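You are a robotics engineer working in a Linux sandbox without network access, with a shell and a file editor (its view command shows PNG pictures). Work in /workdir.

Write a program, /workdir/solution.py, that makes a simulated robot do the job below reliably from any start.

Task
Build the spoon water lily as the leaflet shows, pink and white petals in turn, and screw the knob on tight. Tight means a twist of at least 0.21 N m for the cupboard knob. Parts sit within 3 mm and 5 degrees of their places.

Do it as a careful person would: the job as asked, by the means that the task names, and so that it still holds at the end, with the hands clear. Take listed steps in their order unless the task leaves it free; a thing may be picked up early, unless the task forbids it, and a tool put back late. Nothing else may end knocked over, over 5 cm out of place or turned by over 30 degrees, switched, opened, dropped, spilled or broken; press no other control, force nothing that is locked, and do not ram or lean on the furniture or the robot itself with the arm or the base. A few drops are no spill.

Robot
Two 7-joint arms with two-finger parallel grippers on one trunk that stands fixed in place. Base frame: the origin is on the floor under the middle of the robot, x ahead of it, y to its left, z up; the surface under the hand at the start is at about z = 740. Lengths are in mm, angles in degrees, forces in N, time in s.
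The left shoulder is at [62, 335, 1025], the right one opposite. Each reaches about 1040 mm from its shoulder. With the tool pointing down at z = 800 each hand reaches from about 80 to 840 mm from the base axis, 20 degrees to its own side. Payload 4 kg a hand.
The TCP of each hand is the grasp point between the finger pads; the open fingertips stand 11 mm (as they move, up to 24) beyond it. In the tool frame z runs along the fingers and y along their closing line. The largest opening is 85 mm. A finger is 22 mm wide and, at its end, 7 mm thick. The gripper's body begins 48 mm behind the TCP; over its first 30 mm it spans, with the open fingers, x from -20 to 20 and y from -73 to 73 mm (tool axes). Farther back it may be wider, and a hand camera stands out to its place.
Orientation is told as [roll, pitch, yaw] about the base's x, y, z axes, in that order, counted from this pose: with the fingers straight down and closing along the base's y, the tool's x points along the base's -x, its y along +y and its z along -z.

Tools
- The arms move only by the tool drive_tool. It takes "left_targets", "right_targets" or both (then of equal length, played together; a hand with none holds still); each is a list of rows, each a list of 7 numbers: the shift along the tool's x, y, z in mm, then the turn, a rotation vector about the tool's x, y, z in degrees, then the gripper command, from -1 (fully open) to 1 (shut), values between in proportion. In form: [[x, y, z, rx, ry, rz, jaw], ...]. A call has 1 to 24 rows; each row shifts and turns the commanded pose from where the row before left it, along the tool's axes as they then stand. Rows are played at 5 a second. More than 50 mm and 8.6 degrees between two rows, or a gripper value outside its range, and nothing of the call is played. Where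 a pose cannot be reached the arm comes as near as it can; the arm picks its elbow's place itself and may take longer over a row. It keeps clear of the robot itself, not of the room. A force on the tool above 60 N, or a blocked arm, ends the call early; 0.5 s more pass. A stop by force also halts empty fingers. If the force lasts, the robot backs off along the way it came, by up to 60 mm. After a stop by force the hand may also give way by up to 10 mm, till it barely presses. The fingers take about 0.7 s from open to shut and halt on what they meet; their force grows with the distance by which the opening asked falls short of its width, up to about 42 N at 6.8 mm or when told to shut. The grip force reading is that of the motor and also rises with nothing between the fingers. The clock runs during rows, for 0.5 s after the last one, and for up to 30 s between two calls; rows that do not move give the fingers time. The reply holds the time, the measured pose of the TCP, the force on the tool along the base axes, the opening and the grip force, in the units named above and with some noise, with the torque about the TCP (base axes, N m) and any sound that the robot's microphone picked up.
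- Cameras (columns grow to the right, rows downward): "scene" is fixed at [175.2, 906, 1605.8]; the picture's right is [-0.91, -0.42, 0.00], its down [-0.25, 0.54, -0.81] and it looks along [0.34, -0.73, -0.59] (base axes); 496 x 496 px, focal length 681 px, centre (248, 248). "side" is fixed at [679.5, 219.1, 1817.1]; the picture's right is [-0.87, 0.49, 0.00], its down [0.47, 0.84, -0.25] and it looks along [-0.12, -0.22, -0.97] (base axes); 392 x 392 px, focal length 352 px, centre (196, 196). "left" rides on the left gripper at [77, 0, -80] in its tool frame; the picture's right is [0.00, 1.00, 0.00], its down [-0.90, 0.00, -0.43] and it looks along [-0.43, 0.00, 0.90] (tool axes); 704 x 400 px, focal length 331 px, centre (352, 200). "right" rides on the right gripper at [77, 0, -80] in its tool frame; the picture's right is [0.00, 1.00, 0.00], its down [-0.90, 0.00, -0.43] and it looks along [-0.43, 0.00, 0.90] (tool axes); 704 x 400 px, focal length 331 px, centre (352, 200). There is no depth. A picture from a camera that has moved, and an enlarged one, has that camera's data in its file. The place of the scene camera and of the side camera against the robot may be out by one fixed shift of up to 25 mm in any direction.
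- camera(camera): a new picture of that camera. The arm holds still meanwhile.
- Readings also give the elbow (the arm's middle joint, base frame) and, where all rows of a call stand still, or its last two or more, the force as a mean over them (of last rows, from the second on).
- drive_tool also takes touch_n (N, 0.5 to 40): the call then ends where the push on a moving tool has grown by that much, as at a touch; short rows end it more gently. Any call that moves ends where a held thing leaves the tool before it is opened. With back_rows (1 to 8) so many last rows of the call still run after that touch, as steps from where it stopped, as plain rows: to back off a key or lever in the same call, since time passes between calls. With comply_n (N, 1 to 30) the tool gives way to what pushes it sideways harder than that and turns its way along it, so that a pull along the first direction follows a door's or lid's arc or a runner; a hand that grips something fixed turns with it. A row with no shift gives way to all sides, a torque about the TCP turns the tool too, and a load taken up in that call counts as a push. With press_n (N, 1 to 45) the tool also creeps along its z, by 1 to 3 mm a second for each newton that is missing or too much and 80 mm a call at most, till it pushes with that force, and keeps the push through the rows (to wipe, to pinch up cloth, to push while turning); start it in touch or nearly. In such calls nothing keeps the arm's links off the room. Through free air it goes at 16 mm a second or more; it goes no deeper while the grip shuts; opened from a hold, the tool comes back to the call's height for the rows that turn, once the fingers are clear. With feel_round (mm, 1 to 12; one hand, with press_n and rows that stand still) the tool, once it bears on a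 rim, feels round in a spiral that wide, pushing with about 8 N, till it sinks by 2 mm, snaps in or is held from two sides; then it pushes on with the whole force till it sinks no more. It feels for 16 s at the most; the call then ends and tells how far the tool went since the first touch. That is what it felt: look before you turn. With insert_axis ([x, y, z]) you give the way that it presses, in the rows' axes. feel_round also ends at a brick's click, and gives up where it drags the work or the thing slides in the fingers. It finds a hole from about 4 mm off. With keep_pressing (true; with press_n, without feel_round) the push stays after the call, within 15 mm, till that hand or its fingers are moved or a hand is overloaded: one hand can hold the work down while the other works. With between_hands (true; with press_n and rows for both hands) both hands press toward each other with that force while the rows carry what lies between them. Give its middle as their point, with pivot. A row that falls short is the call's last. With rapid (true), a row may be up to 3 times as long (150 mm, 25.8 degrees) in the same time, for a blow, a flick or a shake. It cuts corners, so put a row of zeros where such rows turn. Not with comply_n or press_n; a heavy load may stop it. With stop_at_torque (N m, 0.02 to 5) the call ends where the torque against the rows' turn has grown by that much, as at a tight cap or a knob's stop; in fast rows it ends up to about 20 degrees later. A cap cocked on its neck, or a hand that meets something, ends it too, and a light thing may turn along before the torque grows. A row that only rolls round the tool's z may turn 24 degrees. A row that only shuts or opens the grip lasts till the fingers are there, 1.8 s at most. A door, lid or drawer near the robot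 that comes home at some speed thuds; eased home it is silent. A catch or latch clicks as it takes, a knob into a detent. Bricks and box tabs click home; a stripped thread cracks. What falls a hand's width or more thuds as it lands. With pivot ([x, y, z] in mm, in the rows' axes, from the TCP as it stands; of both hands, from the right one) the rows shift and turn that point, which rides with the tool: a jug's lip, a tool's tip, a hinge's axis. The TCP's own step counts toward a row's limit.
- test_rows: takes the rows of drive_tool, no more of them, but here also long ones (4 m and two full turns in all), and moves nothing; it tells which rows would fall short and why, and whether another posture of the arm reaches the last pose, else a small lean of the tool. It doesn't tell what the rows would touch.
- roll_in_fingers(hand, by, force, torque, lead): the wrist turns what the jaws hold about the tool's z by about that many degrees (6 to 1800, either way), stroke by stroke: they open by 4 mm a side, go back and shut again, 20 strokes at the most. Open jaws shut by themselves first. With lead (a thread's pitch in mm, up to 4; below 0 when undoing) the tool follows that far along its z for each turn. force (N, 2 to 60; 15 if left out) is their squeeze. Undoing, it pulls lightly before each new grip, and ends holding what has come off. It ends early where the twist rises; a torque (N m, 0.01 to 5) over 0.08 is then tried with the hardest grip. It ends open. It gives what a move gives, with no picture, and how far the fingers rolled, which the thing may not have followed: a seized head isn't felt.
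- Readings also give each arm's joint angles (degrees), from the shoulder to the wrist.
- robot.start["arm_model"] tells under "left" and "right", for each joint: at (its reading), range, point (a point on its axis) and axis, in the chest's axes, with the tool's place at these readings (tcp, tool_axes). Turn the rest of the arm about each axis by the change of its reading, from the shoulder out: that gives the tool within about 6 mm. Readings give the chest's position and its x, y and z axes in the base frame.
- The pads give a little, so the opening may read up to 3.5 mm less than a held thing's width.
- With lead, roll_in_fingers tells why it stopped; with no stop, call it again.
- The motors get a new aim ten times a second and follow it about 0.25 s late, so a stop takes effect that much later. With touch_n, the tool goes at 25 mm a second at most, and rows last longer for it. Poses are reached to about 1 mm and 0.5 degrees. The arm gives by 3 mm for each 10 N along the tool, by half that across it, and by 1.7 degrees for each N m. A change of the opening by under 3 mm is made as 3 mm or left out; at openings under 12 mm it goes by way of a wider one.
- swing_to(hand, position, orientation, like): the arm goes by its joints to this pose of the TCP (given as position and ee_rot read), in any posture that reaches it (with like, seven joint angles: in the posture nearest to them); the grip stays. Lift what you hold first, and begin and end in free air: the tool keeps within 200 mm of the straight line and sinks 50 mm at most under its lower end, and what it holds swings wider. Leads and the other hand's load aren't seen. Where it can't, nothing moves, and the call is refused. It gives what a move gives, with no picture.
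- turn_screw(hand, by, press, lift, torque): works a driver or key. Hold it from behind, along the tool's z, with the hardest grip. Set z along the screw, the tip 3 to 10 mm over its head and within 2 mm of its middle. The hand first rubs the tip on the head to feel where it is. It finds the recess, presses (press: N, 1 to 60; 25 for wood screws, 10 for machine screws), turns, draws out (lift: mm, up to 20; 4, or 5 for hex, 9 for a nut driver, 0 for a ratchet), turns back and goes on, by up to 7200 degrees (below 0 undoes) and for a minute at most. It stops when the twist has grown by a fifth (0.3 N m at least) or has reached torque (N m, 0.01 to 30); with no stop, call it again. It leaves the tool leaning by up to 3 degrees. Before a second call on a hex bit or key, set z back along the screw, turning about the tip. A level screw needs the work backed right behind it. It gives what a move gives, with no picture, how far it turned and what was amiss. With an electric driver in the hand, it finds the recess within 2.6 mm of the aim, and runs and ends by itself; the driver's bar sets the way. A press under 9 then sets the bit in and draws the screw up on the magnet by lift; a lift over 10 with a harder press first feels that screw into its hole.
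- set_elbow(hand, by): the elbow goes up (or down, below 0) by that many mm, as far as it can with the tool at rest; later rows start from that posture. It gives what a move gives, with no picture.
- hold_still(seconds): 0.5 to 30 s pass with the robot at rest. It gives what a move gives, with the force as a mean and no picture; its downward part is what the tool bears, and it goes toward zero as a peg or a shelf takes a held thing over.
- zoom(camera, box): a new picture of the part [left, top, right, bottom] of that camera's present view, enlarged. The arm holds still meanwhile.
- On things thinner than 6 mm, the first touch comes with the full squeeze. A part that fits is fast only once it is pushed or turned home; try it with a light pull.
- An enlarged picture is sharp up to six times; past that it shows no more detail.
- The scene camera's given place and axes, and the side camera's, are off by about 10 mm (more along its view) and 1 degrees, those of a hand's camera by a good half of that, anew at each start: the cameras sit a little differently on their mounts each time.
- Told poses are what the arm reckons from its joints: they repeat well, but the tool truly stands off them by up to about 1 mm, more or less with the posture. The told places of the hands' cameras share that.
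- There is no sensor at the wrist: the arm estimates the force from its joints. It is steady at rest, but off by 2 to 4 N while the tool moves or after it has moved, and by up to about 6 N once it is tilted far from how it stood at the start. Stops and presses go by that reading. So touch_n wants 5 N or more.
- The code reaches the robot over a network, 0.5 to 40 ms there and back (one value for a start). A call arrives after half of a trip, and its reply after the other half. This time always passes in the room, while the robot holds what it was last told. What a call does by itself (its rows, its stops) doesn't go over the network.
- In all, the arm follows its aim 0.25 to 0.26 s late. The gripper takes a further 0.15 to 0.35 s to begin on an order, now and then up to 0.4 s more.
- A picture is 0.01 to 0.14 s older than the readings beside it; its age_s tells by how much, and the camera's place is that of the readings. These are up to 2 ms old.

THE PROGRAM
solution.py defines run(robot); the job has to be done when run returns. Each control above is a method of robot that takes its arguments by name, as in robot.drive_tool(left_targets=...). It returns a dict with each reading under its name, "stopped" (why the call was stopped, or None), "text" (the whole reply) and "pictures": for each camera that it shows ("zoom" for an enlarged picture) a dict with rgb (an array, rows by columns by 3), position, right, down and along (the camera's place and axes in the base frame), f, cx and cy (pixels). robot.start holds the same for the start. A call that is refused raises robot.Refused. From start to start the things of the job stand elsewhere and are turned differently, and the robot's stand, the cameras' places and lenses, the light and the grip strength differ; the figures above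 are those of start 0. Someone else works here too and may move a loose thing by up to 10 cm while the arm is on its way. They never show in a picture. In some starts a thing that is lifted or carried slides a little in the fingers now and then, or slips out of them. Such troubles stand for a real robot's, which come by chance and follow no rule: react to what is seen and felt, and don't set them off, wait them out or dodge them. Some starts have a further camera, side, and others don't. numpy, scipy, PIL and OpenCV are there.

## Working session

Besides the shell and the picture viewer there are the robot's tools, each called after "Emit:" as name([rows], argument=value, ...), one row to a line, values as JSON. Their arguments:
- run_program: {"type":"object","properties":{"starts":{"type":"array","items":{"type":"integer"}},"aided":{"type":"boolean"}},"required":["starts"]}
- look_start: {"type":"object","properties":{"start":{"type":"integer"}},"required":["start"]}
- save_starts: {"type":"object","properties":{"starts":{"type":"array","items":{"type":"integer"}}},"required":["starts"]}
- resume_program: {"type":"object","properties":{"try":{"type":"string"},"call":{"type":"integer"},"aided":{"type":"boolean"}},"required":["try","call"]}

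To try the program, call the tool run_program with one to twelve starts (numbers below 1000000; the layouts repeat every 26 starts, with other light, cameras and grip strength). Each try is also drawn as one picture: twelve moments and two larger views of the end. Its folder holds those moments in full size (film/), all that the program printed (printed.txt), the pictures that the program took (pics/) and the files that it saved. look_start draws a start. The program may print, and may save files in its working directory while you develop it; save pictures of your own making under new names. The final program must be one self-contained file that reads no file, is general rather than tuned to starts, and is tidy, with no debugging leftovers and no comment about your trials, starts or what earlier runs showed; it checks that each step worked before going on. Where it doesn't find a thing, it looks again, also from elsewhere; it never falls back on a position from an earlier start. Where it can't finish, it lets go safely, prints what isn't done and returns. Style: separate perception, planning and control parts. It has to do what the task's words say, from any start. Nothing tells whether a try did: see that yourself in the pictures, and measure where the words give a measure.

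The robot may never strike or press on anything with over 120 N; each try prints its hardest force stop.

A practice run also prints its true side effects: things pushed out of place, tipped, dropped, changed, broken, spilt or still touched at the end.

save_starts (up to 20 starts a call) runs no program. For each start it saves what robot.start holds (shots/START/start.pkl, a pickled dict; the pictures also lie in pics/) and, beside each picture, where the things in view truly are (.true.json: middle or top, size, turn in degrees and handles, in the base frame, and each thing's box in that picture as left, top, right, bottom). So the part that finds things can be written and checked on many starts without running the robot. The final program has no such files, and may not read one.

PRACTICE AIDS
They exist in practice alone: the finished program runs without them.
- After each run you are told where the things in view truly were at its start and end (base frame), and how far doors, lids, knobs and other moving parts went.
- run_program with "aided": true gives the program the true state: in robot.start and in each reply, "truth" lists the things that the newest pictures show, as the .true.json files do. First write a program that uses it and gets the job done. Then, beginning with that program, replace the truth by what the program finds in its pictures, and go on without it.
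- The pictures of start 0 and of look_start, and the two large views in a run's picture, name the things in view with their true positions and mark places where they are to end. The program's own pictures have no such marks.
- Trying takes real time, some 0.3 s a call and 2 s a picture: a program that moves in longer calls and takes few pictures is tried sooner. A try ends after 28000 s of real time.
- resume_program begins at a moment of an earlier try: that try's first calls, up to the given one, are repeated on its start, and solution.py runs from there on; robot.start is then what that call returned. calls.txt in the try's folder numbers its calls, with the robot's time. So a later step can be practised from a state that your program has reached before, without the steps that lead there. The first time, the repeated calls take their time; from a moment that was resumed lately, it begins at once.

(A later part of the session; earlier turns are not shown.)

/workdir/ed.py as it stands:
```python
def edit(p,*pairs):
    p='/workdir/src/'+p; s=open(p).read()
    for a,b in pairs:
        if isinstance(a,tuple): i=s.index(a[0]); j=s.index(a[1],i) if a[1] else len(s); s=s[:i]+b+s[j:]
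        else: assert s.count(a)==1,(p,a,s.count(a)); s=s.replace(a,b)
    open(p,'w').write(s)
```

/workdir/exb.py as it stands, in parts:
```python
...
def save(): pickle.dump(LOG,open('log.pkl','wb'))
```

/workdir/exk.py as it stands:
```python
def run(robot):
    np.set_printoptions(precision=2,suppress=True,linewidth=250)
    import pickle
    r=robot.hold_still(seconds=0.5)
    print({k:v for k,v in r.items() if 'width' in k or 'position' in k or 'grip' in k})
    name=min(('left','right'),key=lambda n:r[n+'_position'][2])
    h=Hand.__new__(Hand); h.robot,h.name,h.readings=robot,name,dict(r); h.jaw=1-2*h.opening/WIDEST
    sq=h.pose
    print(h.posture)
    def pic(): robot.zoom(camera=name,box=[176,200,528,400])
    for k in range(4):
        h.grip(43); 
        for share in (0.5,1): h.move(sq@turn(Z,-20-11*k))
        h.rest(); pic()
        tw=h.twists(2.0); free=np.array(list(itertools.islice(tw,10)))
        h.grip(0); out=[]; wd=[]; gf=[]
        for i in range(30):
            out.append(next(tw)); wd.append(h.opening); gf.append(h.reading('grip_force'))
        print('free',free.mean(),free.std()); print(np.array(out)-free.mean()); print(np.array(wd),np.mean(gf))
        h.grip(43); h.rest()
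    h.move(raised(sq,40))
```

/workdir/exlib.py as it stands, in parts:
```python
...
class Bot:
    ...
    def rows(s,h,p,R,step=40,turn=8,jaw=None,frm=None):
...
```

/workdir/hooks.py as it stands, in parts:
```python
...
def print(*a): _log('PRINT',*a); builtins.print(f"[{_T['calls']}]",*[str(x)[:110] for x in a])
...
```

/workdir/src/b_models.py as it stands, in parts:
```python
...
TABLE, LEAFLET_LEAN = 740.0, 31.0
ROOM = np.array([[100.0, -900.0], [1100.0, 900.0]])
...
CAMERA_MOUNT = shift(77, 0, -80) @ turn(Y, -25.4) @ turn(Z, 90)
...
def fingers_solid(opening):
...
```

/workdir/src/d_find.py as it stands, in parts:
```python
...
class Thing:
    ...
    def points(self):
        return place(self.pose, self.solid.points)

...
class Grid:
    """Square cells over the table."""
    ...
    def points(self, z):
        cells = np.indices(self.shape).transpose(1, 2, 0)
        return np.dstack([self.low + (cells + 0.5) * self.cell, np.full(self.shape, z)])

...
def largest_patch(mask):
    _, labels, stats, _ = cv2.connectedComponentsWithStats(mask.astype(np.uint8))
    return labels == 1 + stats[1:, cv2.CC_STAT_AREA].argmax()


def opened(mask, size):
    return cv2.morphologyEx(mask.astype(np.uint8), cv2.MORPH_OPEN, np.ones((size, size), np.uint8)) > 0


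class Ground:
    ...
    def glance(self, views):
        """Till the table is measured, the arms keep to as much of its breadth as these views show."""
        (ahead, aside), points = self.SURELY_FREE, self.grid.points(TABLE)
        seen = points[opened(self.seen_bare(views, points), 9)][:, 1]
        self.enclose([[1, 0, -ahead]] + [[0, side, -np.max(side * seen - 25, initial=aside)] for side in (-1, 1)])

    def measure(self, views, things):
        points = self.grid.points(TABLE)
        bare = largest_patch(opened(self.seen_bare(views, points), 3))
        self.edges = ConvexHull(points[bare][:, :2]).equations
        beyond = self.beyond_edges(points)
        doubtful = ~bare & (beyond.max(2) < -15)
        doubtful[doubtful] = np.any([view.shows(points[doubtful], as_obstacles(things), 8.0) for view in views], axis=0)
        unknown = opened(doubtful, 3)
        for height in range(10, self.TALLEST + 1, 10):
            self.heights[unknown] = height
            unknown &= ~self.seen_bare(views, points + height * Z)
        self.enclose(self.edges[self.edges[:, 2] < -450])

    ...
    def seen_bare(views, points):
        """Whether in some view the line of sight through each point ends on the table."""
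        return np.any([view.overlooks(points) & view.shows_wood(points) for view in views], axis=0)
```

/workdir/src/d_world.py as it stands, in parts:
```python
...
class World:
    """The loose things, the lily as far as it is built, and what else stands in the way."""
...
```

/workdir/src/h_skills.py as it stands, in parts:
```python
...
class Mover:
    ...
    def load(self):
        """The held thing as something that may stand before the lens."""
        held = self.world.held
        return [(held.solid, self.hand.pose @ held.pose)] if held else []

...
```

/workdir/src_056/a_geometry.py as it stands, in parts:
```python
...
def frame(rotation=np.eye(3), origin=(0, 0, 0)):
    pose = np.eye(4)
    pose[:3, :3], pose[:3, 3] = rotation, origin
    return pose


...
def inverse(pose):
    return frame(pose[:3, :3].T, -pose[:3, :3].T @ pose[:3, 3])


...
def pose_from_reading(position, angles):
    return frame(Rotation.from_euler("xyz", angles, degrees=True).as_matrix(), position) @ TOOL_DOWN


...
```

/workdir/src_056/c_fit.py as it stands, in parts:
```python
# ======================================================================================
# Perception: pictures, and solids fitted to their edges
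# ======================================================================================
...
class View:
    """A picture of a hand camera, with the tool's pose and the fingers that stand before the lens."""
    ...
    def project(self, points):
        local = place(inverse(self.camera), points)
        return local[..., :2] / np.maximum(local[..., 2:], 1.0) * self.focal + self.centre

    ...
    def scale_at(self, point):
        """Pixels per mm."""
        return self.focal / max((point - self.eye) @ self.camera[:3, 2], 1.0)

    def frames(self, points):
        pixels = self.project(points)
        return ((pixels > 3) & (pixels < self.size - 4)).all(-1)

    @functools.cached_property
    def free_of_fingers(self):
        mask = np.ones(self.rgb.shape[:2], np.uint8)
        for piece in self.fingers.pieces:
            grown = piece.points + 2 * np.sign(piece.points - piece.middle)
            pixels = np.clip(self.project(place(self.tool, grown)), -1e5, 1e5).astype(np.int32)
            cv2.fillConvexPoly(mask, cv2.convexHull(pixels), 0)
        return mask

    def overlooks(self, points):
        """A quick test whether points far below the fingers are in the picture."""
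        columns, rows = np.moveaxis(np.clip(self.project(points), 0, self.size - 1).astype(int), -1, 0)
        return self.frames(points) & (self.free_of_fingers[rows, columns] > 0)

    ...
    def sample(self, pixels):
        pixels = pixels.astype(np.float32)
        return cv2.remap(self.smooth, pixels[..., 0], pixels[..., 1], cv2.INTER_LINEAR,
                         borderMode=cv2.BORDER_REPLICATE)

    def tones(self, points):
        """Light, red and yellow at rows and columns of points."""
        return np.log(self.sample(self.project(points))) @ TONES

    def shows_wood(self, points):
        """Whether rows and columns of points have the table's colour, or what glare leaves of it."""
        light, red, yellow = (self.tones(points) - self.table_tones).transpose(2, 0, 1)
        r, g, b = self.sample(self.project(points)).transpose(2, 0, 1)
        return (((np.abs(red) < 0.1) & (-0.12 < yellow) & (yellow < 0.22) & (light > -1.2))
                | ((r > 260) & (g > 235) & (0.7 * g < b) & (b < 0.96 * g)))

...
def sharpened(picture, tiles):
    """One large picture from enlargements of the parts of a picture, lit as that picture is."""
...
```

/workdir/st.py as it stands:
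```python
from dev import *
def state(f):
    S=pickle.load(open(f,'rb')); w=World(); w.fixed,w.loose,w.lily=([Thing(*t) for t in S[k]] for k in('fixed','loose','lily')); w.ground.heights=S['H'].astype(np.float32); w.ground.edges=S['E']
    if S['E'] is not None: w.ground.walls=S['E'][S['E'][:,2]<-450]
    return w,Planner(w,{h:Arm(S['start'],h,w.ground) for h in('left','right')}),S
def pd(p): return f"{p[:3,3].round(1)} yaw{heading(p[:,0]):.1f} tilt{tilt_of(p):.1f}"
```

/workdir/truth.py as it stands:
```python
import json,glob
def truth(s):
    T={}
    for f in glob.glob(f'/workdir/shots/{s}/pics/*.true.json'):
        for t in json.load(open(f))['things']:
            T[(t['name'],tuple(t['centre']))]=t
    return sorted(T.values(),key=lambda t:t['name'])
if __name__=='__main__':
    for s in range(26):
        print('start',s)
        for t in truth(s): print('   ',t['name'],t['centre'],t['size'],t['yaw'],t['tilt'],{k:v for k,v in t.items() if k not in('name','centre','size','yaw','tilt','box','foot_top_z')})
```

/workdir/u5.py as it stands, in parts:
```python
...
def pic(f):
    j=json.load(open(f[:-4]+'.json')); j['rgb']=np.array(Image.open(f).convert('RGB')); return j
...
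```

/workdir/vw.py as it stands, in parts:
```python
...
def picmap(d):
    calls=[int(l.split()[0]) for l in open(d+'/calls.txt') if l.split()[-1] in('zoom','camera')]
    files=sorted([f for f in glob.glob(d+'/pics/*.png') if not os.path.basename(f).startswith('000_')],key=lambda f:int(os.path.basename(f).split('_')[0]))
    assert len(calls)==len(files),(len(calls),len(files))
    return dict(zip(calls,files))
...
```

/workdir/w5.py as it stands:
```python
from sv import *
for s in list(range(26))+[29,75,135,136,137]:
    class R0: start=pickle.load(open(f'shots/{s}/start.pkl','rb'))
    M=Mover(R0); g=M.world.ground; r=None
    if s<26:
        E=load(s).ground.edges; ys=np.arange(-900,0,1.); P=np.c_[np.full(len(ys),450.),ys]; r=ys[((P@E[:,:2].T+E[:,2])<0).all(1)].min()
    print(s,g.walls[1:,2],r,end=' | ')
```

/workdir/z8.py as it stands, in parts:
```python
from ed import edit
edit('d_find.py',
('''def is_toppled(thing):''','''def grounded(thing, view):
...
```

```bash
cd /workdir; cat sv.py; cat u5.py | head -30; head -30 runs/065_start226/log.txt | cut -c1-200; sed -n 1,110p runs/065_start226/calls.txt | awk '{printf "%s:%s ",$1,$NF}'
```

```text
from p1 import *
from truth import truth
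def views(s): return [View(p,t,m,fingers_solid(85)) for p,t,m in pickle.load(open(f'v/views{s}.pkl','rb'))]
MID={'teaspoon':[28.6,0,17.5],'pink spoon':[39.6,0,20],'white spoon':[39.6,0,20],'stand':[0,0,55.5],'tin':[0,0,8],'large hub':[0,0,16],'small hub':[0,0,21.5]}
NAME={'lily stand':['stand'],'tart tin':['tin'],'soup spoon':['pink spoon','white spoon']}
def compare(s,w):
    out=[]
    for t in truth(s):
        c=[x for x in w.loose if x.kind in NAME.get(t['name'],[t['name']]) and x.kind in MID]
        if not c: continue
        d=[place(x.pose,MID[x.kind])-t['centre'] for x in c]; k=int(np.argmin(np.linalg.norm(d,axis=1))); x=c[k]
        dt=tilt_of(x.pose)-t['tilt']
        out.append((np.linalg.norm(d[k]),dt,x.kind,d[k].round(1).tolist(),t['centre'],t['tilt'],round(x.score,2)))
    return out
if __name__=='__main__':
    for s in range(26):
        w=load(s); o=compare(s,w); print(s,'med %.1f'%np.median([a[0] for a in o]),'minscore %.2f'%min(t.score for t in w.loose),[(round(a[1]),)+a[2:] for a in o if a[0]>3.5 or abs(a[1])>8],[(t.kind,round(tilt_of(t.pose))) for t in w.loose if tilt_of(t.pose)>40])
from sv import *
import json,sys
from PIL import Image
from st import state,pd
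def pic(f):
    j=json.load(open(f[:-4]+'.json')); j['rgb']=np.array(Image.open(f).convert('RGB')); return j
def run_views(d,nums,mounts):
    V=[]
    for n,h in nums:
        p=pic(f'{d}/pics/{n:03d}_{h}.png'); t=[pic(f'{d}/pics/{n+k:03d}_zoom.png') for k in range(1,5)]
        cam=frame(np.array([p['right'],p['down'],p['along']]).T,p['position']); u,_,vt=np.linalg.svd(cam[:3,:3]); cam[:3,:3]=u@vt
        V.append((sharpened(p,t),cam@inverse(CAMERA_MOUNT),mounts[h]))
    return V
if __name__=='__main__':
    w,_,S=state('runs/038_start38/state_0132.pkl')
    pickle.dump(run_views('runs/038_start38',[(60,'right'),(67,'right'),(75,'right'),(138,'left'),(145,'left'),(153,'left')],S['mounts']),open('v/views38.pkl','wb'))
    for v in views(38):
        for t,_ in sightings(v,['disc','knob'],[]):
            inside = ring(1, 0, 16) * [*LOOKS[t.kind].outline, 0] * 0.3 + centre_of(t.kind)
            print(t.kind,t.centre.round(),round(t.score,2),np.median(v.tones(place(t.pose, inside)[None])[0], axis=0) - v.table_tones)
[31 67s]    calibrate_on teaspoon [ 506.5 -180.3  742.7] yaw10.1 tilt27.9 True d=[-2.7  -0.22  1.25] r=[-0.5  0.3  0.2] miss (6, np.float64(0.23))  
[84 148s]    calibrate_on pink spoon [612.8 339.6 750.8] yaw23.3 tilt7.0 True d=[  2.74   0.81 -12.35] r=[-0.   0.1 -0.4] miss (6, np.float64(0.6))  
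[106 168s]    survey missing []  cpu97
[106 168s] TAKE left tin [ 571.6 -271.8  740.5] yaw15.0 tilt0.0 pitch11 roll31 w4 lean33 direct slot None cost 0.1
[117 216s]    close_in d=[-1.47 -0.67 -1.13] r=[ 0.1 -0.1 -0. ] score 0.60 n1141 
[127 227s]    check_hold d=[-0.38 -0.09  1.78] r=[-1.9  0.2 -0.4] score 0.64 n474 
[127 227s]    take width 4.4  
[132 234s]    measure_base d=[-0.22 -0.24  0.06] r=[ 0.1 -0.   0.6] score 0.80 n176 
[134 235s]    check_hold d=[-0.08  0.04 -0.14] r=[ 0.3  0.1 -0.1] score 0.63 n474 
[138 238s]    check_hold d=[ 0.01 -0.09 -0.24] r=[-0.1 -0.2  0. ] score 0.63 n473 
[146 252s]    insert slot None lean 31 d=[-0.92 -1.14 -2.01] r=[-0.1  0.2 -0.1] F=[-1.4, 1.3, 1.9]  
[149 256s]    let_go [551.1  44.7 761.2] yaw-0.1 tilt0.2  
[151 257s]    confirm d=[-0.2  -0.9  -1.42] r=[-0.1 -0.  -0. ] score 0.61 n561 
[151 257s] TAKE right large hub [ 420.1 -390.7  740. ] yaw53.1 tilt0.0 pitch-0 roll-0 w30 lean0 direct slot None cost 0.3
[164 279s]    close_in d=[ 0.02 -0.17 -0.16] r=[ 0. -0.  0.] score 0.84 n906 
[174 290s]    check_hold d=[-0.42  0.52  0.07] r=[0.1 0.  0.1] score 0.82 n358 
[174 290s]    take width 29.6  
[179 305s]    measure_base d=[ 1.14  0.24 -0.02] r=[-0.   0.   1.3] score 0.76 n108 
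[181 306s]    check_hold d=[ 0.15 -0.09  0.03] r=[-0.3 -0.3  0.2] score 0.81 n358 
[186 316s]    check_hold d=[-0.04  0.12  0.08] r=[ 0.3  0.1 -0.1] score 0.81 n358 
[190 325s]    insert slot None lean 0 d=[ 0.24  0.13 -0.94] r=[ 0.  0. -0.] F=[-0.4, -0.7, 3.0]  
[193 328s]    let_go [553.4  46.3 764.2] yaw-0.0 tilt0.0  
[195 330s]    confirm d=[ 0.4  -0.1  -0.41] r=[-0.2  0.   0.1] score 0.85 n346 
[195 330s] TAKE right teaspoon [576.8 -16.5 741. ] yaw-76.8 tilt27.9 pitch5 roll-0 w8 lean33 CLEAR slot None cost 0.1
[208 349s]    close_in d=[ 0.21  0.25 -0.19] r=[-0.2  0.1 -0. ] score 0.80 n336 
[218 360s]    check_hold d=[0.09 0.33 0.16] r=[1.7 0.  0.2] score 0.80 n122 
[218 360s]    take width 8.1  
[223 368s]    check_hold d=[-0.25  0.45 -0.25] r=[ 0.5  0.2 -0.4] score 0.80 n122 
[228 375s]    let_go [ 397.6 -119.5  740.6] yaw0.1 tilt24.8  
[244 385s]    review +teaspoon [ 396.7 -120.3  740.4] yaw0.7 tilt28.2 s0.84
1:swing_to 2:swing_to 3:swing_to 4:swing_to 5:hold_still 6:camera 7:zoom 8:zoom 9:zoom 10:zoom 11:swing_to 12:hold_still 13:zoom 14:swing_to 15:hold_still 16:zoom 17:swing_to 18:hold_still 19:zoom 20:swing_to 21:swing_to 22:hold_still 23:zoom 24:swing_to 25:swing_to 26:hold_still 27:zoom 28:swing_to 29:swing_to 30:hold_still 31:zoom 32:swing_to 33:swing_to 34:hold_still 35:camera 36:zoom 37:zoom 38:zoom 39:zoom 40:swing_to 41:hold_still 42:camera 43:zoom 44:zoom 45:zoom 46:zoom 47:swing_to 48:hold_still 49:camera 50:zoom 51:zoom 52:zoom 53:zoom 54:swing_to 55:swing_to 56:swing_to 57:swing_to 58:hold_still 59:camera 60:zoom 61:zoom 62:zoom 63:zoom 64:swing_to 65:hold_still 66:zoom 67:swing_to 68:hold_still 69:zoom 70:swing_to 71:swing_to 72:hold_still 73:zoom 74:swing_to 75:hold_still 76:zoom 77:swing_to 78:swing_to 79:hold_still 80:zoom 81:swing_to 82:swing_to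 83:hold_still 84:zoom 85:swing_to 86:swing_to 87:hold_still 88:camera 89:zoom 90:zoom 91:zoom 92:zoom 93:swing_to 94:hold_still 95:camera 96:zoom 97:zoom 98:zoom 99:zoom 100:swing_to 101:hold_still 102:camera 103:zoom 104:zoom 105:zoom 106:zoom 107:drive_tool 108:swing_to 109:swing_to 110:hold_still 
```

```bash
cd /workdir; cat > w1.py <<'E'
from vw import *
import sys
def survey_views(d):
    pm=picmap(d); calls=[(int(l.split()[0]),l.split()[-1]) for l in open(d+'/calls.txt')]
    f0=sorted(glob.glob(d+'/state_*.pkl'))[0]; S=pickle.load(open(f0,'rb')); last=int(f0[-8:-4])
    cams=[c for c,n in calls if n=='camera' and c<=last and all(dict(calls).get(c+k)=='zoom' for k in range(1,5))]
    by={'right':[], 'left':[]}
    for c in cams: by[os.path.basename(pm[c])[:-4].split('_')[1]].append(c)
    V=[]
    for h in by:
        for c in by[h][-3:]:
            p=pic(pm[c]); t=[pic(pm[c+k]) for k in range(1,5)]
            cam=frame(np.array([p['right'],p['down'],p['along']]).T,p['position']); u,_,vt=np.linalg.svd(cam[:3,:3]); cam[:3,:3]=u@vt
            V.append(View(sharpened(p,t),cam@inverse(CAMERA_MOUNT),S['mounts'][h],fingers_solid(85)))
    return V,S
def top_img(V,z=TABLE):
    g=Grid(*ROOM,5.0); P=g.points(z); out=[]
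    for v in V:
        im=np.clip(v.sample(v.project(P)),0,255)*v.overlooks(P)[...,None]; w=v.overlooks(P)&v.shows_wood(P)
        im2=im.copy(); im2[w]=im2[w]*0.5+[0,120,0]
        out.append(np.hstack([im[::-1,::-1],im2[::-1,::-1]]))
    return np.vstack(out).astype(np.uint8)
if __name__=='__main__':
    ims=[]
    for d in sys.argv[1:]:
        V,S=survey_views(d); ims.append(top_img(V[:2]))
        ims[-1]=np.vstack([ims[-1],cv2.resize(V[0].smooth.clip(0,255).astype(np.uint8),(ims[-1].shape[1],ims[-1].shape[1]*400//704))])
    Image.fromarray(np.hstack(ims)).save('v/top.png'); print(np.hstack(ims).shape, ROOM)
E
python w1.py runs/065_start226 runs/062_start200
```

```text
(809, 1440, 3) [[ 100. -900.]
 [1100.  900.]]
```

View /workdir/v/top.png

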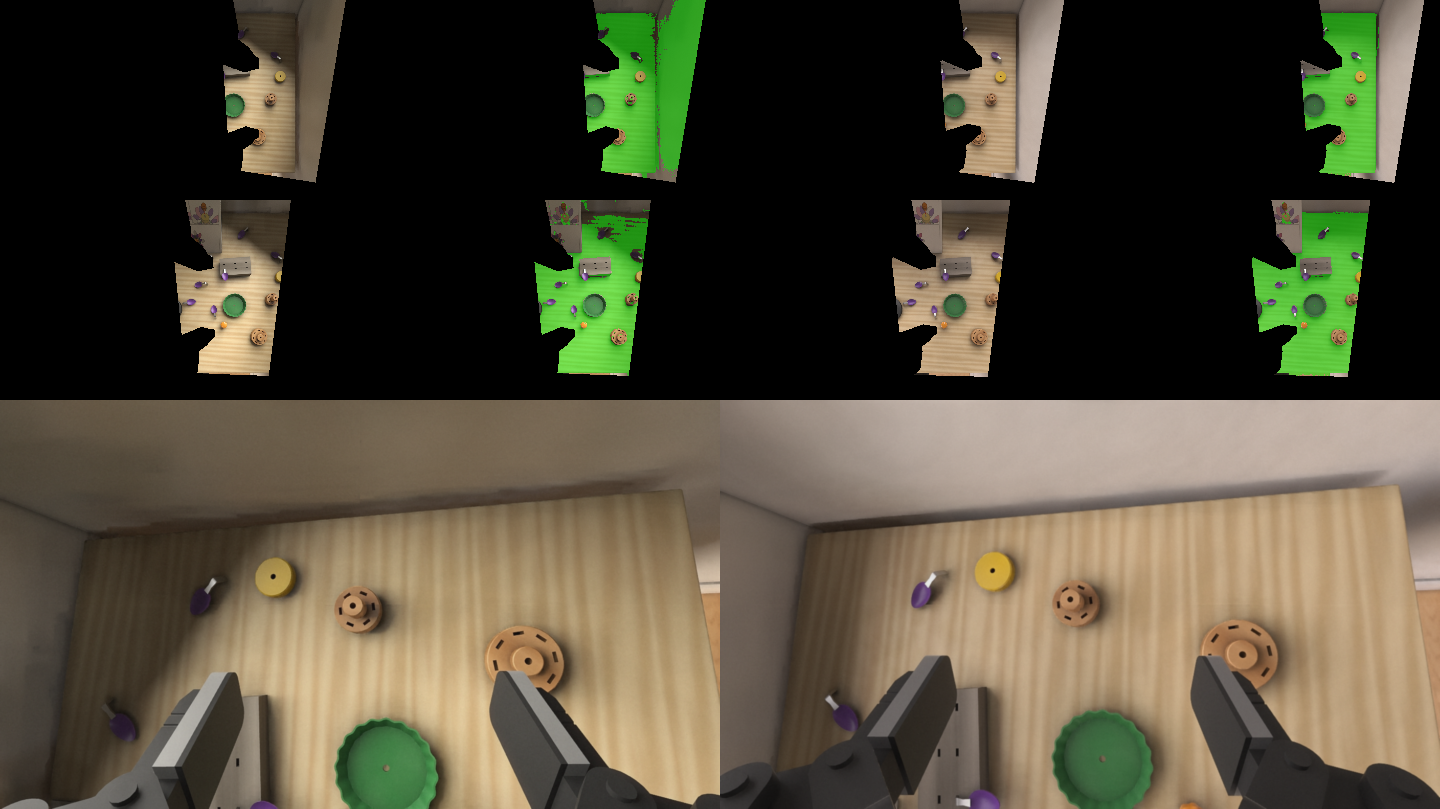

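```bash
cd /workdir; sed -n 1,82p src/c_fit.py; cat > w2.py <<'E'
from w1 import *
import glob
out={}
g=Grid(*ROOM,5.0); P=g.points(TABLE)
seen=set()
for d in sorted(glob.glob('runs/0[56]*_start*'),reverse=True):
    st=int(d.split('start')[1].split('_')[0])
    if st in seen or not glob.glob(d+'/state_*.pkl'): continue
    try:
        V,S=survey_views(d)
        assert len(V)==6
    except Exception as e: print(d,'skip',repr(e)[:60]); continue
    seen.add(st)
    G=[View(S['start']['pictures'][h],pose_from_reading(S['start'][h+'_position'],S['start'][h+'_ee_rot']),CAMERA_MOUNT,fingers_solid(85)) for h in('left','right')] if 'pictures' in S['start'] else []
    out[st]=[[(v.overlooks(P),v.shows_wood(P),v.tones(P)[...,0].astype(np.float16)) for v in VV] for VV in (V,G)]
pickle.dump(out,open('v/tops.pkl','wb')); print(len(out))
E
time python w2.py
```

```text
# ======================================================================================
# Perception: pictures, and solids fitted to their edges
# ======================================================================================

TONES = np.array([[1 / 3, 1, 0.5], [1 / 3, -1, 0.5], [1 / 3, 0, -1]], np.float32)  # light, red, yellow


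class View:
    """A picture of a hand camera, with the tool's pose and the fingers that stand before the lens."""

    def __init__(self, picture, tool, mount, fingers=None):
        self.rgb = picture["rgb"]
        self.focal = float(picture["f"])
        self.centre = np.array([picture["cx"], picture["cy"]]) - 0.5
        self.size = np.array(self.rgb.shape[1::-1])
        self.tool, self.mount = tool, mount
        self.smooth = cv2.GaussianBlur(self.rgb.astype(np.float32), (0, 0), 0.9) + 12.0
        self.fingers = fingers

    @property
    def camera(self):
        return self.tool @ self.mount

    @property
    def eye(self):
        return self.camera[:3, 3]

    def project(self, points):
        local = place(inverse(self.camera), points)
        return local[..., :2] / np.maximum(local[..., 2:], 1.0) * self.focal + self.centre

    def rays(self, pixels):
        flat = (np.asarray(pixels, float) - self.centre) / self.focal
        return np.concatenate([flat, np.ones_like(flat[..., :1])], -1) @ self.camera[:3, :3].T

    def at_height(self, pixels, z):
        rays = self.rays(pixels)
        return self.eye + rays * (z - self.eye[2]) / np.minimum(rays[..., 2:], -1e-3)

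    def scale_at(self, point):
        """Pixels per mm."""
        return self.focal / max((point - self.eye) @ self.camera[:3, 2], 1.0)

    def frames(self, points):
        pixels = self.project(points)
        return ((pixels > 3) & (pixels < self.size - 4)).all(-1)

    def free_of_fingers(self):
        mask = np.ones(self.rgb.shape[:2], np.uint8)
        for piece in self.fingers.pieces:
            grown = piece.points + 2 * np.sign(piece.points - piece.middle)
            pixels = np.clip(self.project(place(self.tool, grown)), -1e5, 1e5).astype(np.int32)
            cv2.fillConvexPoly(mask, cv2.convexHull(pixels), 0)
        return mask

    def overlooks(self, points):
        """A quick test whether points far below the fingers are in the picture."""
        columns, rows = np.moveaxis(np.clip(self.project(points), 0, self.size - 1).astype(int), -1, 0)
        return self.frames(points) & (self.free_of_fingers[rows, columns] > 0)

    def shows(self, points, others=(), grow=1.0):
        """Whether each point is in the picture, with neither the fingers nor others before it."""
        seen = self.frames(points)
        for solid, pose in [*([(self.fingers, self.tool)] if self.fingers else []), *others]:
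            back = inverse(pose)
            if seen.any():
                seen[seen] = ~solid.hides(place(back, points[seen]), place(back, self.eye), grow)
        return seen

    def sample(self, pixels):
        pixels = pixels.astype(np.float32)
        return cv2.remap(self.smooth, pixels[..., 0], pixels[..., 1], cv2.INTER_LINEAR,
                         borderMode=cv2.BORDER_REPLICATE)

    def tones(self, points):
        """Light, red and yellow at rows and columns of points."""
        return np.log(self.sample(self.project(points))) @ TONES

    def shows_wood(self, points):Traceback (most recent call last):
  File "/workdir/w2.py", line 14, in <module>
    G=[View(S['start']['pictures'][h],pose_from_reading(S['start'][h+'_position'],S['start'][h+'_ee_rot']),CAMERA_MOUNT,fingers_solid(85)) for h in('left','right')] if 'pictures' in S['start'] else []
       ~~~~^^^^^^^^^^^^^^^^^^^^^^^^^^^^^^^^^^^^^^^^^^^^^^^^^^^^^^^^^^^^^^^^^^^^^^^^^^^^^^^^^^^^^^^^^^^^^^^^^^^^^^^^^^^^^^^^^^^^^^^^^^^^^^^
  File "<string>", line 366, in __init__
KeyError: 'rgb'

real	0m1.286s
user	0m1.322s
sys	0m0.136s
```

```bash
cd /workdir; ls runs/065_start226/pics | head -8; sed -i "s#View(S\['start'\]\['pictures'\]\[h\],#View(pic(f'{d}/pics/000_{h}.png'),#; s# if 'pictures' in S\['start'\] else \[\]##" w2.py; time python w2.py | tail -30
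```

```text
000_left.json
000_left.png
000_right.json
000_right.png
000_scene.json
000_scene.png
000_side.json
000_side.png
runs/061_start190 skip AssertionError((387, 160))
runs/060_start190 skip AssertionError((326, 99))
runs/058_start156 skip AssertionError((362, 156))
runs/057_start156 skip AssertionError((327, 121))
runs/055_start155 skip AssertionError((465, 44))
runs/054_start155 skip AssertionError((424, 3))
runs/052_start142 skip AssertionError((297, 100))
runs/050_start69 skip AssertionError((413, 48))
72
real	1m9.976s
user	1m5.580s
sys	0m1.543s
```

```bash
cd /workdir; cat > w3.py <<'E'
from w1 import *
T=pickle.load(open('v/tops.pkl','rb'))
g=Grid(*ROOM,5.0); P=g.points(TABLE)
def grain(light):
    light=cv2.blur(light.astype(np.float32),(5,1))     # along y
    ridge=np.abs(light-cv2.blur(light,(1,5)))
    return cv2.medianBlur(np.uint8(np.minimum(ridge*2000,255)),9)/2000
if __name__=='__main__':
    ims=[]
    for st in [226,200,224,220,219,222,190,183,175,161,153,141]:
        row=[]
        for (o,w,l) in (T[st][0][0],T[st][1][1]):
            gr=grain(l)*o
            im=np.dstack([np.clip(l.astype(float)-3,0,3)*85*o]*3)[::-1,::-1][:,200:]
            im2=np.dstack([np.clip(gr*255/0.02,0,255),np.clip(gr*255/0.02,0,255),w*o*100])[::-1,::-1][:,200:]
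            row+= [im,im2]
        ims.append(np.hstack(row))
    Image.fromarray(np.hstack([np.vstack(ims[:6]),np.vstack(ims[6:])]).astype(np.uint8)).save('v/top.png')
E
python w3.py
```

```text
(no output)
```

View /workdir/v/top.png

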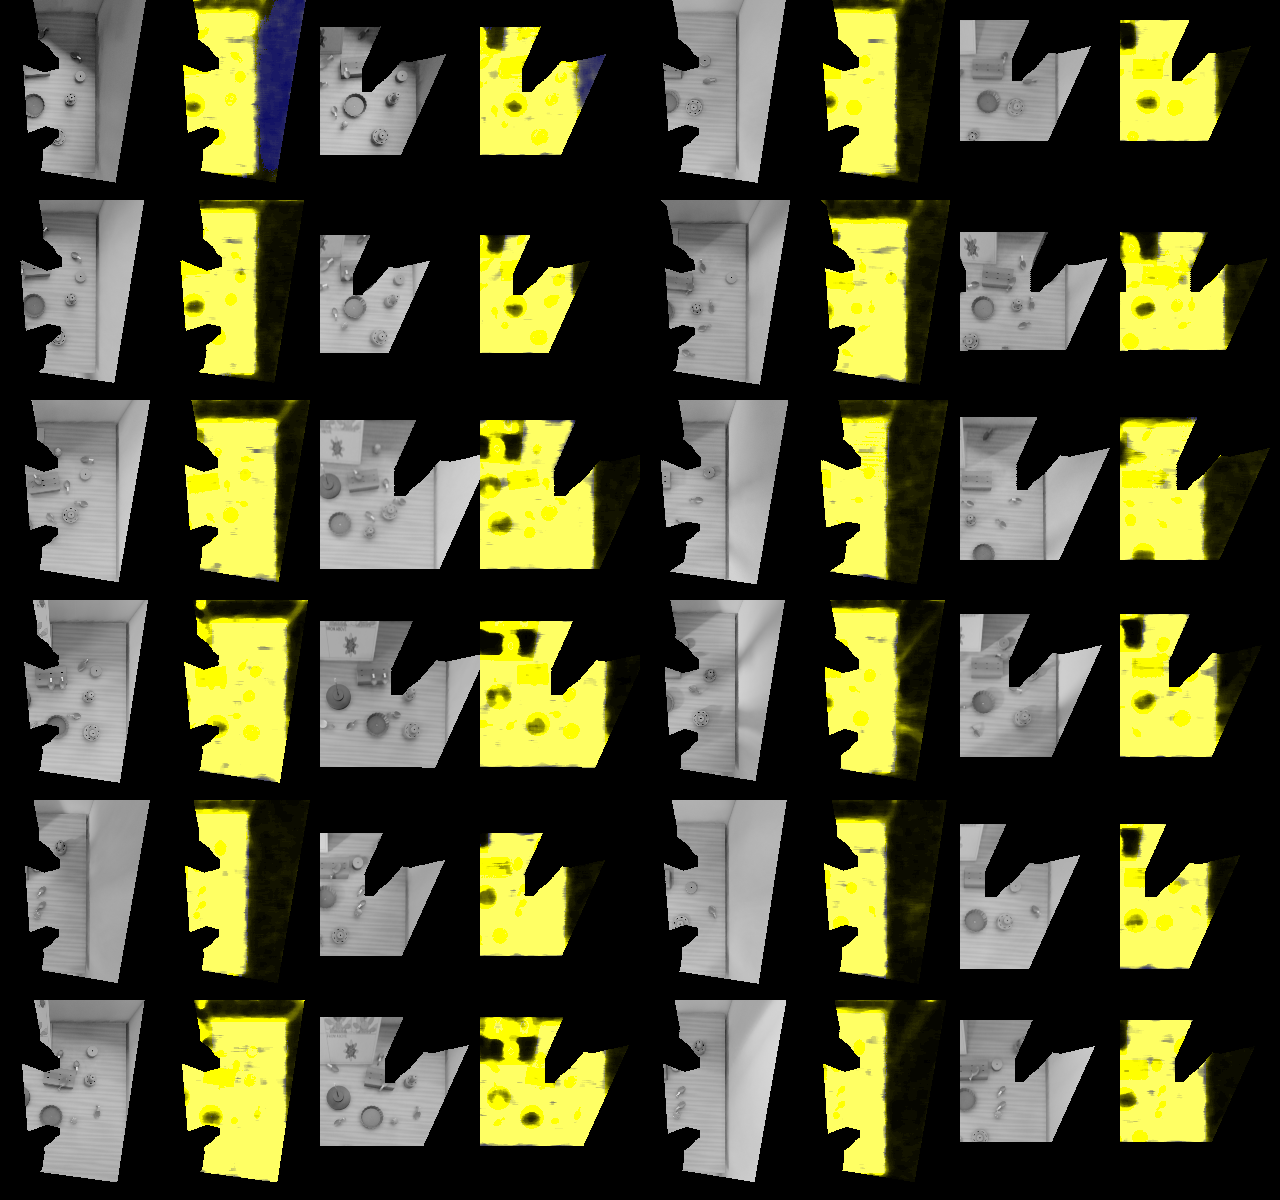

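```bash
cd /workdir; cat > w4.py <<'E'
from w1 import *
T=pickle.load(open('v/tops.pkl','rb'))
g=Grid(*ROOM,5.0); P=g.points(TABLE)
def grainy(light,th):
    light=cv2.blur(light.astype(np.float32),(2,2))
    return cv2.blur(np.float32(np.abs(light-cv2.blur(light,(5,5)))>th),(9,9))>0.5
def ext(bare):
    E=ConvexHull(P[bare][:,:2]).equations; ins=(P[...,:2]@E[:,:2].T+E[:,2]).max(2)<0
    i=lambda x:int((x-100)/5); j=lambda y:int((y+900)/5)
    f=lambda a:(a[0],a[-1]) if len(a) else (0,0)
    return np.array([*f(P[i(400),ins[i(400)],1]),*f(P[i(716),ins[i(716)],1]),*f(P[ins[:,j(-400)],j(-400),0]),*f(P[ins[:,j(400)],j(400),0])])
for th in (0.005,0.007,0.01):
  D=[];G=[]
  for st,(V,GL) in sorted(T.items()):
    old=ext(largest_patch(opened(np.any([o&w for o,w,l in V],0),3)))
    new=ext(largest_patch(opened(np.any([o&w&grainy(l,th) for o,w,l in V],0),3)))
    a=P[opened(np.any([o&w for o,w,l in GL],0),9)][:,1]; b=P[opened(np.any([o&w&grainy(l,th) for o,w,l in GL],0),9)][:,1]
    D.append(new-old); G.append((b.min()-a.min(),b.max()-a.max()))
    if np.abs(new-old).max()>20 or np.abs(G[-1]).max()>20: print(th,st,old,new-old,G[-1])
  print(th,np.median(D,0),np.median(G,0))
E
python w4.py
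```

```text
0.005 150 [-627.5  767.5 -622.5  812.5  197.5 1072.5  207.5 1027.5] [  0.   0.   0.   0.   0. -55.   0. -30.] (np.float64(0.0), np.float64(0.0))
0.005 167 [-532.5  762.5 -537.5  802.5  232.5 1032.5  217.5 1032.5] [0. 0. 0. 0. 0. 0. 0. 0.] (np.float64(285.0), np.float64(0.0))
0.005 191 [-627.5  742.5 -627.5  792.5  202.5 1092.5  217.5 1027.5] [  0.   0.   0.   0.   0. -45.   0.  -5.] (np.float64(70.0), np.float64(0.0))
0.005 202 [-622.5  747.5 -627.5  797.5  202.5 1057.5  217.5 1022.5] [  0.   0.   0.   0.   0. -30.   0. -10.] (np.float64(0.0), np.float64(0.0))
0.005 203 [-622.5  747.5 -622.5  792.5  202.5 1067.5  212.5 1027.5] [  0.   0.   0.   0.   0. -85.   0. -45.] (np.float64(0.0), np.float64(0.0))
0.005 226 [-712.5  767.5 -762.5  817.5  217.5 1082.5  227.5 1037.5] [ 95.   0. 130.   0.   0. -55.   0. -10.] (np.float64(55.0), np.float64(0.0))
0.005 [0. 0. 0. 0. 0. 0. 0. 0.] [0. 0.]
0.007 150 [-627.5  767.5 -622.5  812.5  197.5 1072.5  207.5 1027.5] [  0.   0.   0.   0.   0. -55.   0. -30.] (np.float64(0.0), np.float64(0.0))
0.007 167 [-532.5  762.5 -537.5  802.5  232.5 1032.5  217.5 1032.5] [0. 0. 0. 0. 0. 0. 0. 0.] (np.float64(285.0), np.float64(0.0))
0.007 189 [-537.5  762.5 -537.5  812.5  212.5 1047.5  207.5 1072.5] [  0.   0.   0.   0.   0. -55.   0.   0.] (np.float64(0.0), np.float64(0.0))
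0.007 191 [-627.5  742.5 -627.5  792.5  202.5 1092.5  217.5 1027.5] [  0.   0.   0.   0.   0. -45.   0. -10.] (np.float64(150.0), np.float64(0.0))
0.007 202 [-622.5  747.5 -627.5  797.5  202.5 1057.5  217.5 1022.5] [  0.   0.   0.   0.   0. -40.   0. -15.] (np.float64(0.0), np.float64(0.0))
0.007 203 [-622.5  747.5 -622.5  792.5  202.5 1067.5  212.5 1027.5] [  0.   0.   0.   0.   0. -90.   0. -45.] (np.float64(0.0), np.float64(0.0))
0.007 226 [-712.5  767.5 -762.5  817.5  217.5 1082.5  227.5 1037.5] [110.   0. 140.   0.   0. -55.   0. -10.] (np.float64(115.0), np.float64(0.0))
0.007 [0. 0. 0. 0. 0. 0. 0. 0.] [0. 0.]
0.01 150 [-627.5  767.5 -622.5  812.5  197.5 1072.5  207.5 1027.5] [  0.   0.   0.   0.   0. -70.   0. -40.] (np.float64(0.0), np.float64(0.0))
0.01 154 [-577.5  752.5 -582.5  792.5  212.5  997.5  212.5 1032.5] [  0.   0.   0.   0.   0. -10.   0. -25.] (np.float64(0.0), np.float64(0.0))
0.01 167 [-532.5  762.5 -537.5  802.5  232.5 1032.5  217.5 1032.5] [0. 0. 0. 0. 0. 0. 0. 0.] (np.float64(285.0), np.float64(0.0))
0.01 189 [-537.5  762.5 -537.5  812.5  212.5 1047.5  207.5 1072.5] [  0.   0.   0.   0.   0. -55.   0.   0.] (np.float64(0.0), np.float64(0.0))
0.01 191 [-627.5  742.5 -627.5  792.5  202.5 1092.5  217.5 1027.5] [  0.   0.   0.   0.   0. -45.   0. -10.] (np.float64(150.0), np.float64(0.0))
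0.01 202 [-622.5  747.5 -627.5  797.5  202.5 1057.5  217.5 1022.5] [  0.   0.   0.   0.   0. -45.   0. -15.] (np.float64(0.0), np.float64(0.0))
0.01 203 [-622.5  747.5 -622.5  792.5  202.5 1067.5  212.5 1027.5] [  0.   0.   0.   0.   0. -90.   0. -45.] (np.float64(0.0), np.float64(0.0))
0.01 226 [-712.5  767.5 -762.5  817.5  217.5 1082.5  227.5 1037.5] [110.   0. 150.   0.   0. -55.   0. -10.] (np.float64(115.0), np.float64(0.0))
0.01 [0. 0. 0. 0. 0. 0. 0. 0.] [0. 0.]
```

```bash
cd /workdir; python - <<'E'
s=open('w4.py').read()
s=s.replace("light=cv2.blur(light.astype(np.float32),(2,2))","light=cv2.blur(light.astype(np.float32),(3,1))").replace("cv2.blur(light,(5,5))","cv2.blur(light,(1,5))").replace("(0.005,0.007,0.01)","(0.008,0.011,0.015)")
open('w5.py','w').write(s)
E
python w5.py | cut -c1-150
```

```text
0.008 150 [-627.5  767.5 -622.5  812.5  197.5 1072.5  207.5 1027.5] [  0.   0.   0.   0.   0. -75.   0. -40.] (np.float64(0.0), np.float64(0.0))
0.008 154 [-577.5  752.5 -582.5  792.5  212.5  997.5  212.5 1032.5] [  5.   0.  10.   0.  10. -10.   0. -35.] (np.float64(0.0), np.float64(0.0))
0.008 167 [-532.5  762.5 -537.5  802.5  232.5 1032.5  217.5 1032.5] [0. 0. 5. 0. 5. 0. 0. 0.] (np.float64(285.0), np.float64(0.0))
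0.008 189 [-537.5  762.5 -537.5  812.5  212.5 1047.5  207.5 1072.5] [  0.   0.   0.   0.   5. -55.   0.   0.] (np.float64(0.0), np.float64(0.0))
0.008 191 [-627.5  742.5 -627.5  792.5  202.5 1092.5  217.5 1027.5] [   0.    0.    0.    0.    5. -100.    0.  -40.] (np.float64(150.0), np.float64(0
0.008 202 [-622.5  747.5 -627.5  797.5  202.5 1057.5  217.5 1022.5] [  0.   0.   0.   0.   0. -45.   0. -15.] (np.float64(0.0), np.float64(0.0))
0.008 203 [-622.5  747.5 -622.5  792.5  202.5 1067.5  212.5 1027.5] [  0.   0.   0.   0.   0. -90.   0. -45.] (np.float64(0.0), np.float64(0.0))
0.008 226 [-712.5  767.5 -762.5  817.5  217.5 1082.5  227.5 1037.5] [130.   0. 175.   0.  15. -55.   5. -10.] (np.float64(115.0), np.float64(0.0))
0.008 [0. 0. 0. 0. 0. 0. 0. 0.] [0. 0.]
0.011 150 [-627.5  767.5 -622.5  812.5  197.5 1072.5  207.5 1027.5] [  0.   0.   0.   0.  10. -75.   0. -40.] (np.float64(0.0), np.float64(0.0))
0.011 154 [-577.5  752.5 -582.5  792.5  212.5  997.5  212.5 1032.5] [  5.   0.  10.   0.  10. -10.   0. -35.] (np.float64(0.0), np.float64(0.0))
0.011 167 [-532.5  762.5 -537.5  802.5  232.5 1032.5  217.5 1032.5] [5. 0. 5. 0. 5. 0. 5. 0.] (np.float64(285.0), np.float64(0.0))
0.011 189 [-537.5  762.5 -537.5  812.5  212.5 1047.5  207.5 1072.5] [  5.   0.   5.   0.   5. -55.   0. -15.] (np.float64(0.0), np.float64(0.0))
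0.011 191 [-627.5  742.5 -627.5  792.5  202.5 1092.5  217.5 1027.5] [   5.    0.    5.    0.    5. -100.    0.  -40.] (np.float64(150.0), np.float64(0
0.011 202 [-622.5  747.5 -627.5  797.5  202.5 1057.5  217.5 1022.5] [  0.   0.   5.   0.   5. -50.   0. -20.] (np.float64(0.0), np.float64(0.0))
0.011 203 [-622.5  747.5 -622.5  792.5  202.5 1067.5  212.5 1027.5] [  0.   0.   0.   0.   5. -90.   0. -45.] (np.float64(0.0), np.float64(0.0))
0.011 226 [-712.5  767.5 -762.5  817.5  217.5 1082.5  227.5 1037.5] [135.   0. 185.   0.  15. -55.   5. -10.] (np.float64(120.0), np.float64(0.0))
0.011 [0. 0. 0. 0. 0. 0. 0. 0.] [0. 0.]
0.015 150 [-627.5  767.5 -622.5  812.5  197.5 1072.5  207.5 1027.5] [  5.   0.   0.   0.  15. -75.   5. -40.] (np.float64(0.0), np.float64(0.0))
0.015 154 [-577.5  752.5 -582.5  792.5  212.5  997.5  212.5 1032.5] [  5.   0.  10.   0.  15. -15.   0. -40.] (np.float64(5.0), np.float64(0.0))
0.015 167 [-532.5  762.5 -537.5  802.5  232.5 1032.5  217.5 1032.5] [ 5.  0.  5.  0. 10.  0. 10.  0.] (np.float64(290.0), np.float64(0.0))
0.015 189 [-537.5  762.5 -537.5  812.5  212.5 1047.5  207.5 1072.5] [ 15.   0.  15.   0.   5. -55.   0. -15.] (np.float64(0.0), np.float64(0.0))
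0.015 191 [-627.5  742.5 -627.5  792.5  202.5 1092.5  217.5 1027.5] [   5.    0.    5.    0.   15. -105.    5.  -40.] (np.float64(150.0), np.float64(0
0.015 202 [-622.5  747.5 -627.5  797.5  202.5 1057.5  217.5 1022.5] [  0.   0.   5.   0.  10. -50.   5. -25.] (np.float64(5.0), np.float64(0.0))
0.015 203 [-622.5  747.5 -622.5  792.5  202.5 1067.5  212.5 1027.5] [  0.   0.   0.   0.   5. -90.   0. -45.] (np.float64(0.0), np.float64(-20.0))
0.015 226 [-712.5  767.5 -762.5  817.5  217.5 1082.5  227.5 1037.5] [140.   0. 190.   0.  15. -55.   5. -10.] (np.float64(120.0), np.float64(0.0))
0.015 [5.  0.  5.  0.  7.5 0.  2.5 0. ] [0. 0.]
```

```bash
cd /workdir; python - <<'E'
from ed import edit
edit('c_fit.py',('''    @functools.cached_property
    def table_tones(self):''','''    def shows_grain(self, points):
        """Whether rows and columns of points, some mm apart, show stripes along the rows."""
        light = cv2.blur(self.tones(points)[..., 0], (3, 1))
        return cv2.blur(np.float32(np.abs(light - cv2.blur(light, (1, 5))) > 0.009), (9, 9)) > 0.5

    @functools.cached_property
    def table_tones(self):'''))
edit('d_find.py',('seen = points[opened(self.seen_bare(views, points), 9)][:, 1]','seen = points[opened(self.seen_table(views, points), 9)][:, 1]'),
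('''        bare = largest_patch(opened(self.seen_bare(views, points), 3))
        self.edges = ConvexHull(points[bare][:, :2]).equations
''','''        bare, table = (largest_patch(opened(seen(views, points), 3)) for seen in (self.seen_bare, self.seen_table))
        self.edges = ConvexHull(points[table][:, :2]).equations
'''),
('''        return np.any([view.overlooks(points) & view.shows_wood(points) for view in views], axis=0)''','''        return np.any([view.overlooks(points) & view.shows_wood(points) for view in views], axis=0)

    def seen_table(self, views, points):
        """The same, but stricter: a wall can take on the wood's colour, though not its grain."""
        bare = self.seen_bare(views, points)
        grainy = np.any([self.seen_bare([view], points) & view.shows_grain(points) for view in views], axis=0)
        return grainy if grainy.sum() > bare.sum() / 2 else bare'''))
E
python build.py hooks.py; python - <<'E'
from w1 import *
for d in ('runs/065_start226','runs/062_start203','runs/065_start224'):
    V,S=survey_views(d); w=World(); t0=time.time(); w.ground.measure(V,[Thing(*t) for t in S['loose']+S['fixed']+S['lily']]); print(w.ground.walls.round(2).tolist(),time.time()-t0,((w.ground.heights>0)&(w.ground.heights<1000)).sum(),((S['H']>0)&(S['H']<1000)).sum())
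E
grep -n "TAKE\|DRAG\|PUSH\|Trying\|SETBACK" runs/065_start224/log.txt | cut -c1-170 | tail -42 | head -24; ls runs/065_start224/state_0[89]*
```

```text
[[-0.15, 0.99, -699.9], [-0.2, 0.98, -682.48], [0.05, -1.0, -624.4], [1.0, 0.04, -1050.31], [0.0, 1.0, -832.5], [0.18, 0.98, -965.6], [0.0, -1.0, -587.5], [-0.02, -1.0, -577.35], [0.8, -0.6, -1145.5], [1.0, -0.0, -1032.5], [1.0, 0.01, -1030.96], [-0.2, -0.98, -518.73], [0.89, -0.45, -1159.4], [0.83, -0.55, -1153.08]] 1.5652132034301758 786 1945
[[1.0, -0.01, -984.87], [1.0, -0.02, -987.1], [-0.32, 0.95, -618.23], [1.0, -0.0, -987.5], [1.0, 0.01, -992.12], [0.0, 1.0, -802.5], [0.27, 0.96, -981.26], [-0.02, -1.0, -619.23], [-0.0, -1.0, -627.5], [-0.14, 0.99, -689.97], [-0.14, 0.99, -688.01], [0.55, -0.83, -1051.85], [0.32, -0.95, -894.92]] 1.6244158744812012 932 1947
[[-0.01, -1.0, -676.1], [1.0, -0.07, -1030.05], [0.99, -0.11, -1051.31], [1.0, -0.0, -992.5], [1.0, 0.01, -988.16], [0.0, 1.0, -822.5], [0.53, 0.85, -1112.2], [-0.13, 0.99, -717.15], [-0.14, 0.99, -712.17], [-0.26, 0.96, -659.11], [0.1, -1.0, -771.9], [-0.0, -1.0, -682.5]] 1.686119794845581 1690 1718
28:[219 364s] PRINT Trying again: the teaspoon is not between the fingers as it should be.
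32:[237 376s] TAKE right teaspoon [ 722.6 -284.2  744.6] yaw-136.0 tilt1.4 pitch-5 roll-0 w28 lean4 CLEAR slot None cost 4.3
34:[247 395s] PRINT Trying again: there is less room round the teaspoon than it seemed.
36:[248 397s] TAKE right teaspoon [ 722.8 -284.4  741. ] yaw-136.0 tilt0.2 pitch-0 roll0 w0 lean0 DRAG slot None cost 7.6
41:[283 446s] TAKE right teaspoon [ 721.2 -326.9  746. ] yaw149.9 tilt3.4 pitch-5 roll-0 w28 lean3 CLEAR slot None cost 5.3
49:[328 502s] TAKE right white spoon [465.    0.8 740.2] yaw-22.8 tilt22.2 pitch5 roll-0 w10 lean27 direct slot 0 cost 0.4
60:[371 570s] TAKE right pink spoon [430.1  24.7 740.4] yaw-82.6 tilt23.7 pitch5 roll-0 w10 lean29 direct slot 1 cost 0.4
71:[416 623s] TAKE right white spoon [577.7 126.6 740.3] yaw-9.1 tilt3.0 pitch5 roll-0 w10 lean6 direct slot 2 cost 0.5
74:[424 635s] PRINT Trying again: the white spoon is no longer where it was.
78:[441 654s] TAKE right pink spoon [449.3  61.8 740.3] yaw60.3 tilt22.6 pitch-0 roll-0 w10 lean23 direct slot 3 cost 0.5
89:[486 713s] TAKE right white spoon [514.6 131.7 740.5] yaw-14.7 tilt23.8 pitch-0 roll-0 w10 lean24 direct slot 4 cost 0.7
100:[526 762s] TAKE left white spoon [851.4 132.5 740.3] yaw124.9 tilt19.9 pitch10 roll-0 w10 lean30 direct slot 6 cost 0.9
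111:[570 819s] TAKE left pink spoon [290.4 150.5 742. ] yaw30.4 tilt24.0 pitch10 roll-0 w10 lean34 direct slot 5 cost 0.7
123:[616 876s] TAKE left pink spoon [492.2 305.5 741.3] yaw-117.2 tilt22.7 pitch15 roll-0 w10 lean38 direct slot 7 cost 0.9
134:[665 934s] TAKE left white spoon [737.8 258.2 741. ] yaw65.0 tilt22.8 pitch-10 roll-0 w10 lean13 RELAY slot 2 cost 0.7
142:[711 984s] TAKE right white spoon [436.2   0.4 740.2] yaw-0.3 tilt23.2 pitch5 roll-0 w10 lean28 direct slot 2 cost 0.7
153:[760 1056s] TAKE right small hub [ 426.6 -352.3  740.7] yaw18.0 tilt0.0 pitch-0 roll-0 w24 lean0 direct slot None cost 0.0
163:[806 1132s] TAKE right teaspoon [ 440.5 -192.   740.3] yaw90.7 tilt27.1 pitch5 roll-0 w8 lean32 direct slot 3 cost 0.4
168:[827 1167s] PRINT Trying again: a swing was stopped: stopped (right hand): the held thing left the tool; the commanded pose is now the measured one.
172:[844 1177s] TAKE right stand [ 653.7 -154.4  742.7] yaw-0.4 tilt0.1 pitch-0 roll-0 w6 lean0 DRAG slot None cost 6.2
177:[883 1230s] TAKE right stand [ 653.3 -153.1  743.1] yaw-13.2 tilt0.3 pitch-0 roll-0 w6 lean0 DRAG slot None cost 6.2
183:[923 1292s] TAKE right stand [ 649.9 -152.8  743.1] yaw-11.2 tilt0.5 pitch-0 roll-0 w6 lean0 DRAG slot None cost 6.2
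189:[966 1355s] TAKE right stand [ 652.9 -152.9  743. ] yaw-16.4 tilt0.6 pitch-0 roll-0 w6 lean1 DRAG slot None cost 6.2
195:[1007 1417s] TAKE right stand [ 652.7 -152.7  743. ] yaw-12.1 tilt0.6 pitch-0 roll-0 w6 lean1 DRAG slot None cost 6.2
runs/065_start224/state_0806.pkl
runs/065_start224/state_0827.pkl
runs/065_start224/state_0844.pkl
runs/065_start224/state_0883.pkl
runs/065_start224/state_0923.pkl
runs/065_start224/state_0966.pkl
```

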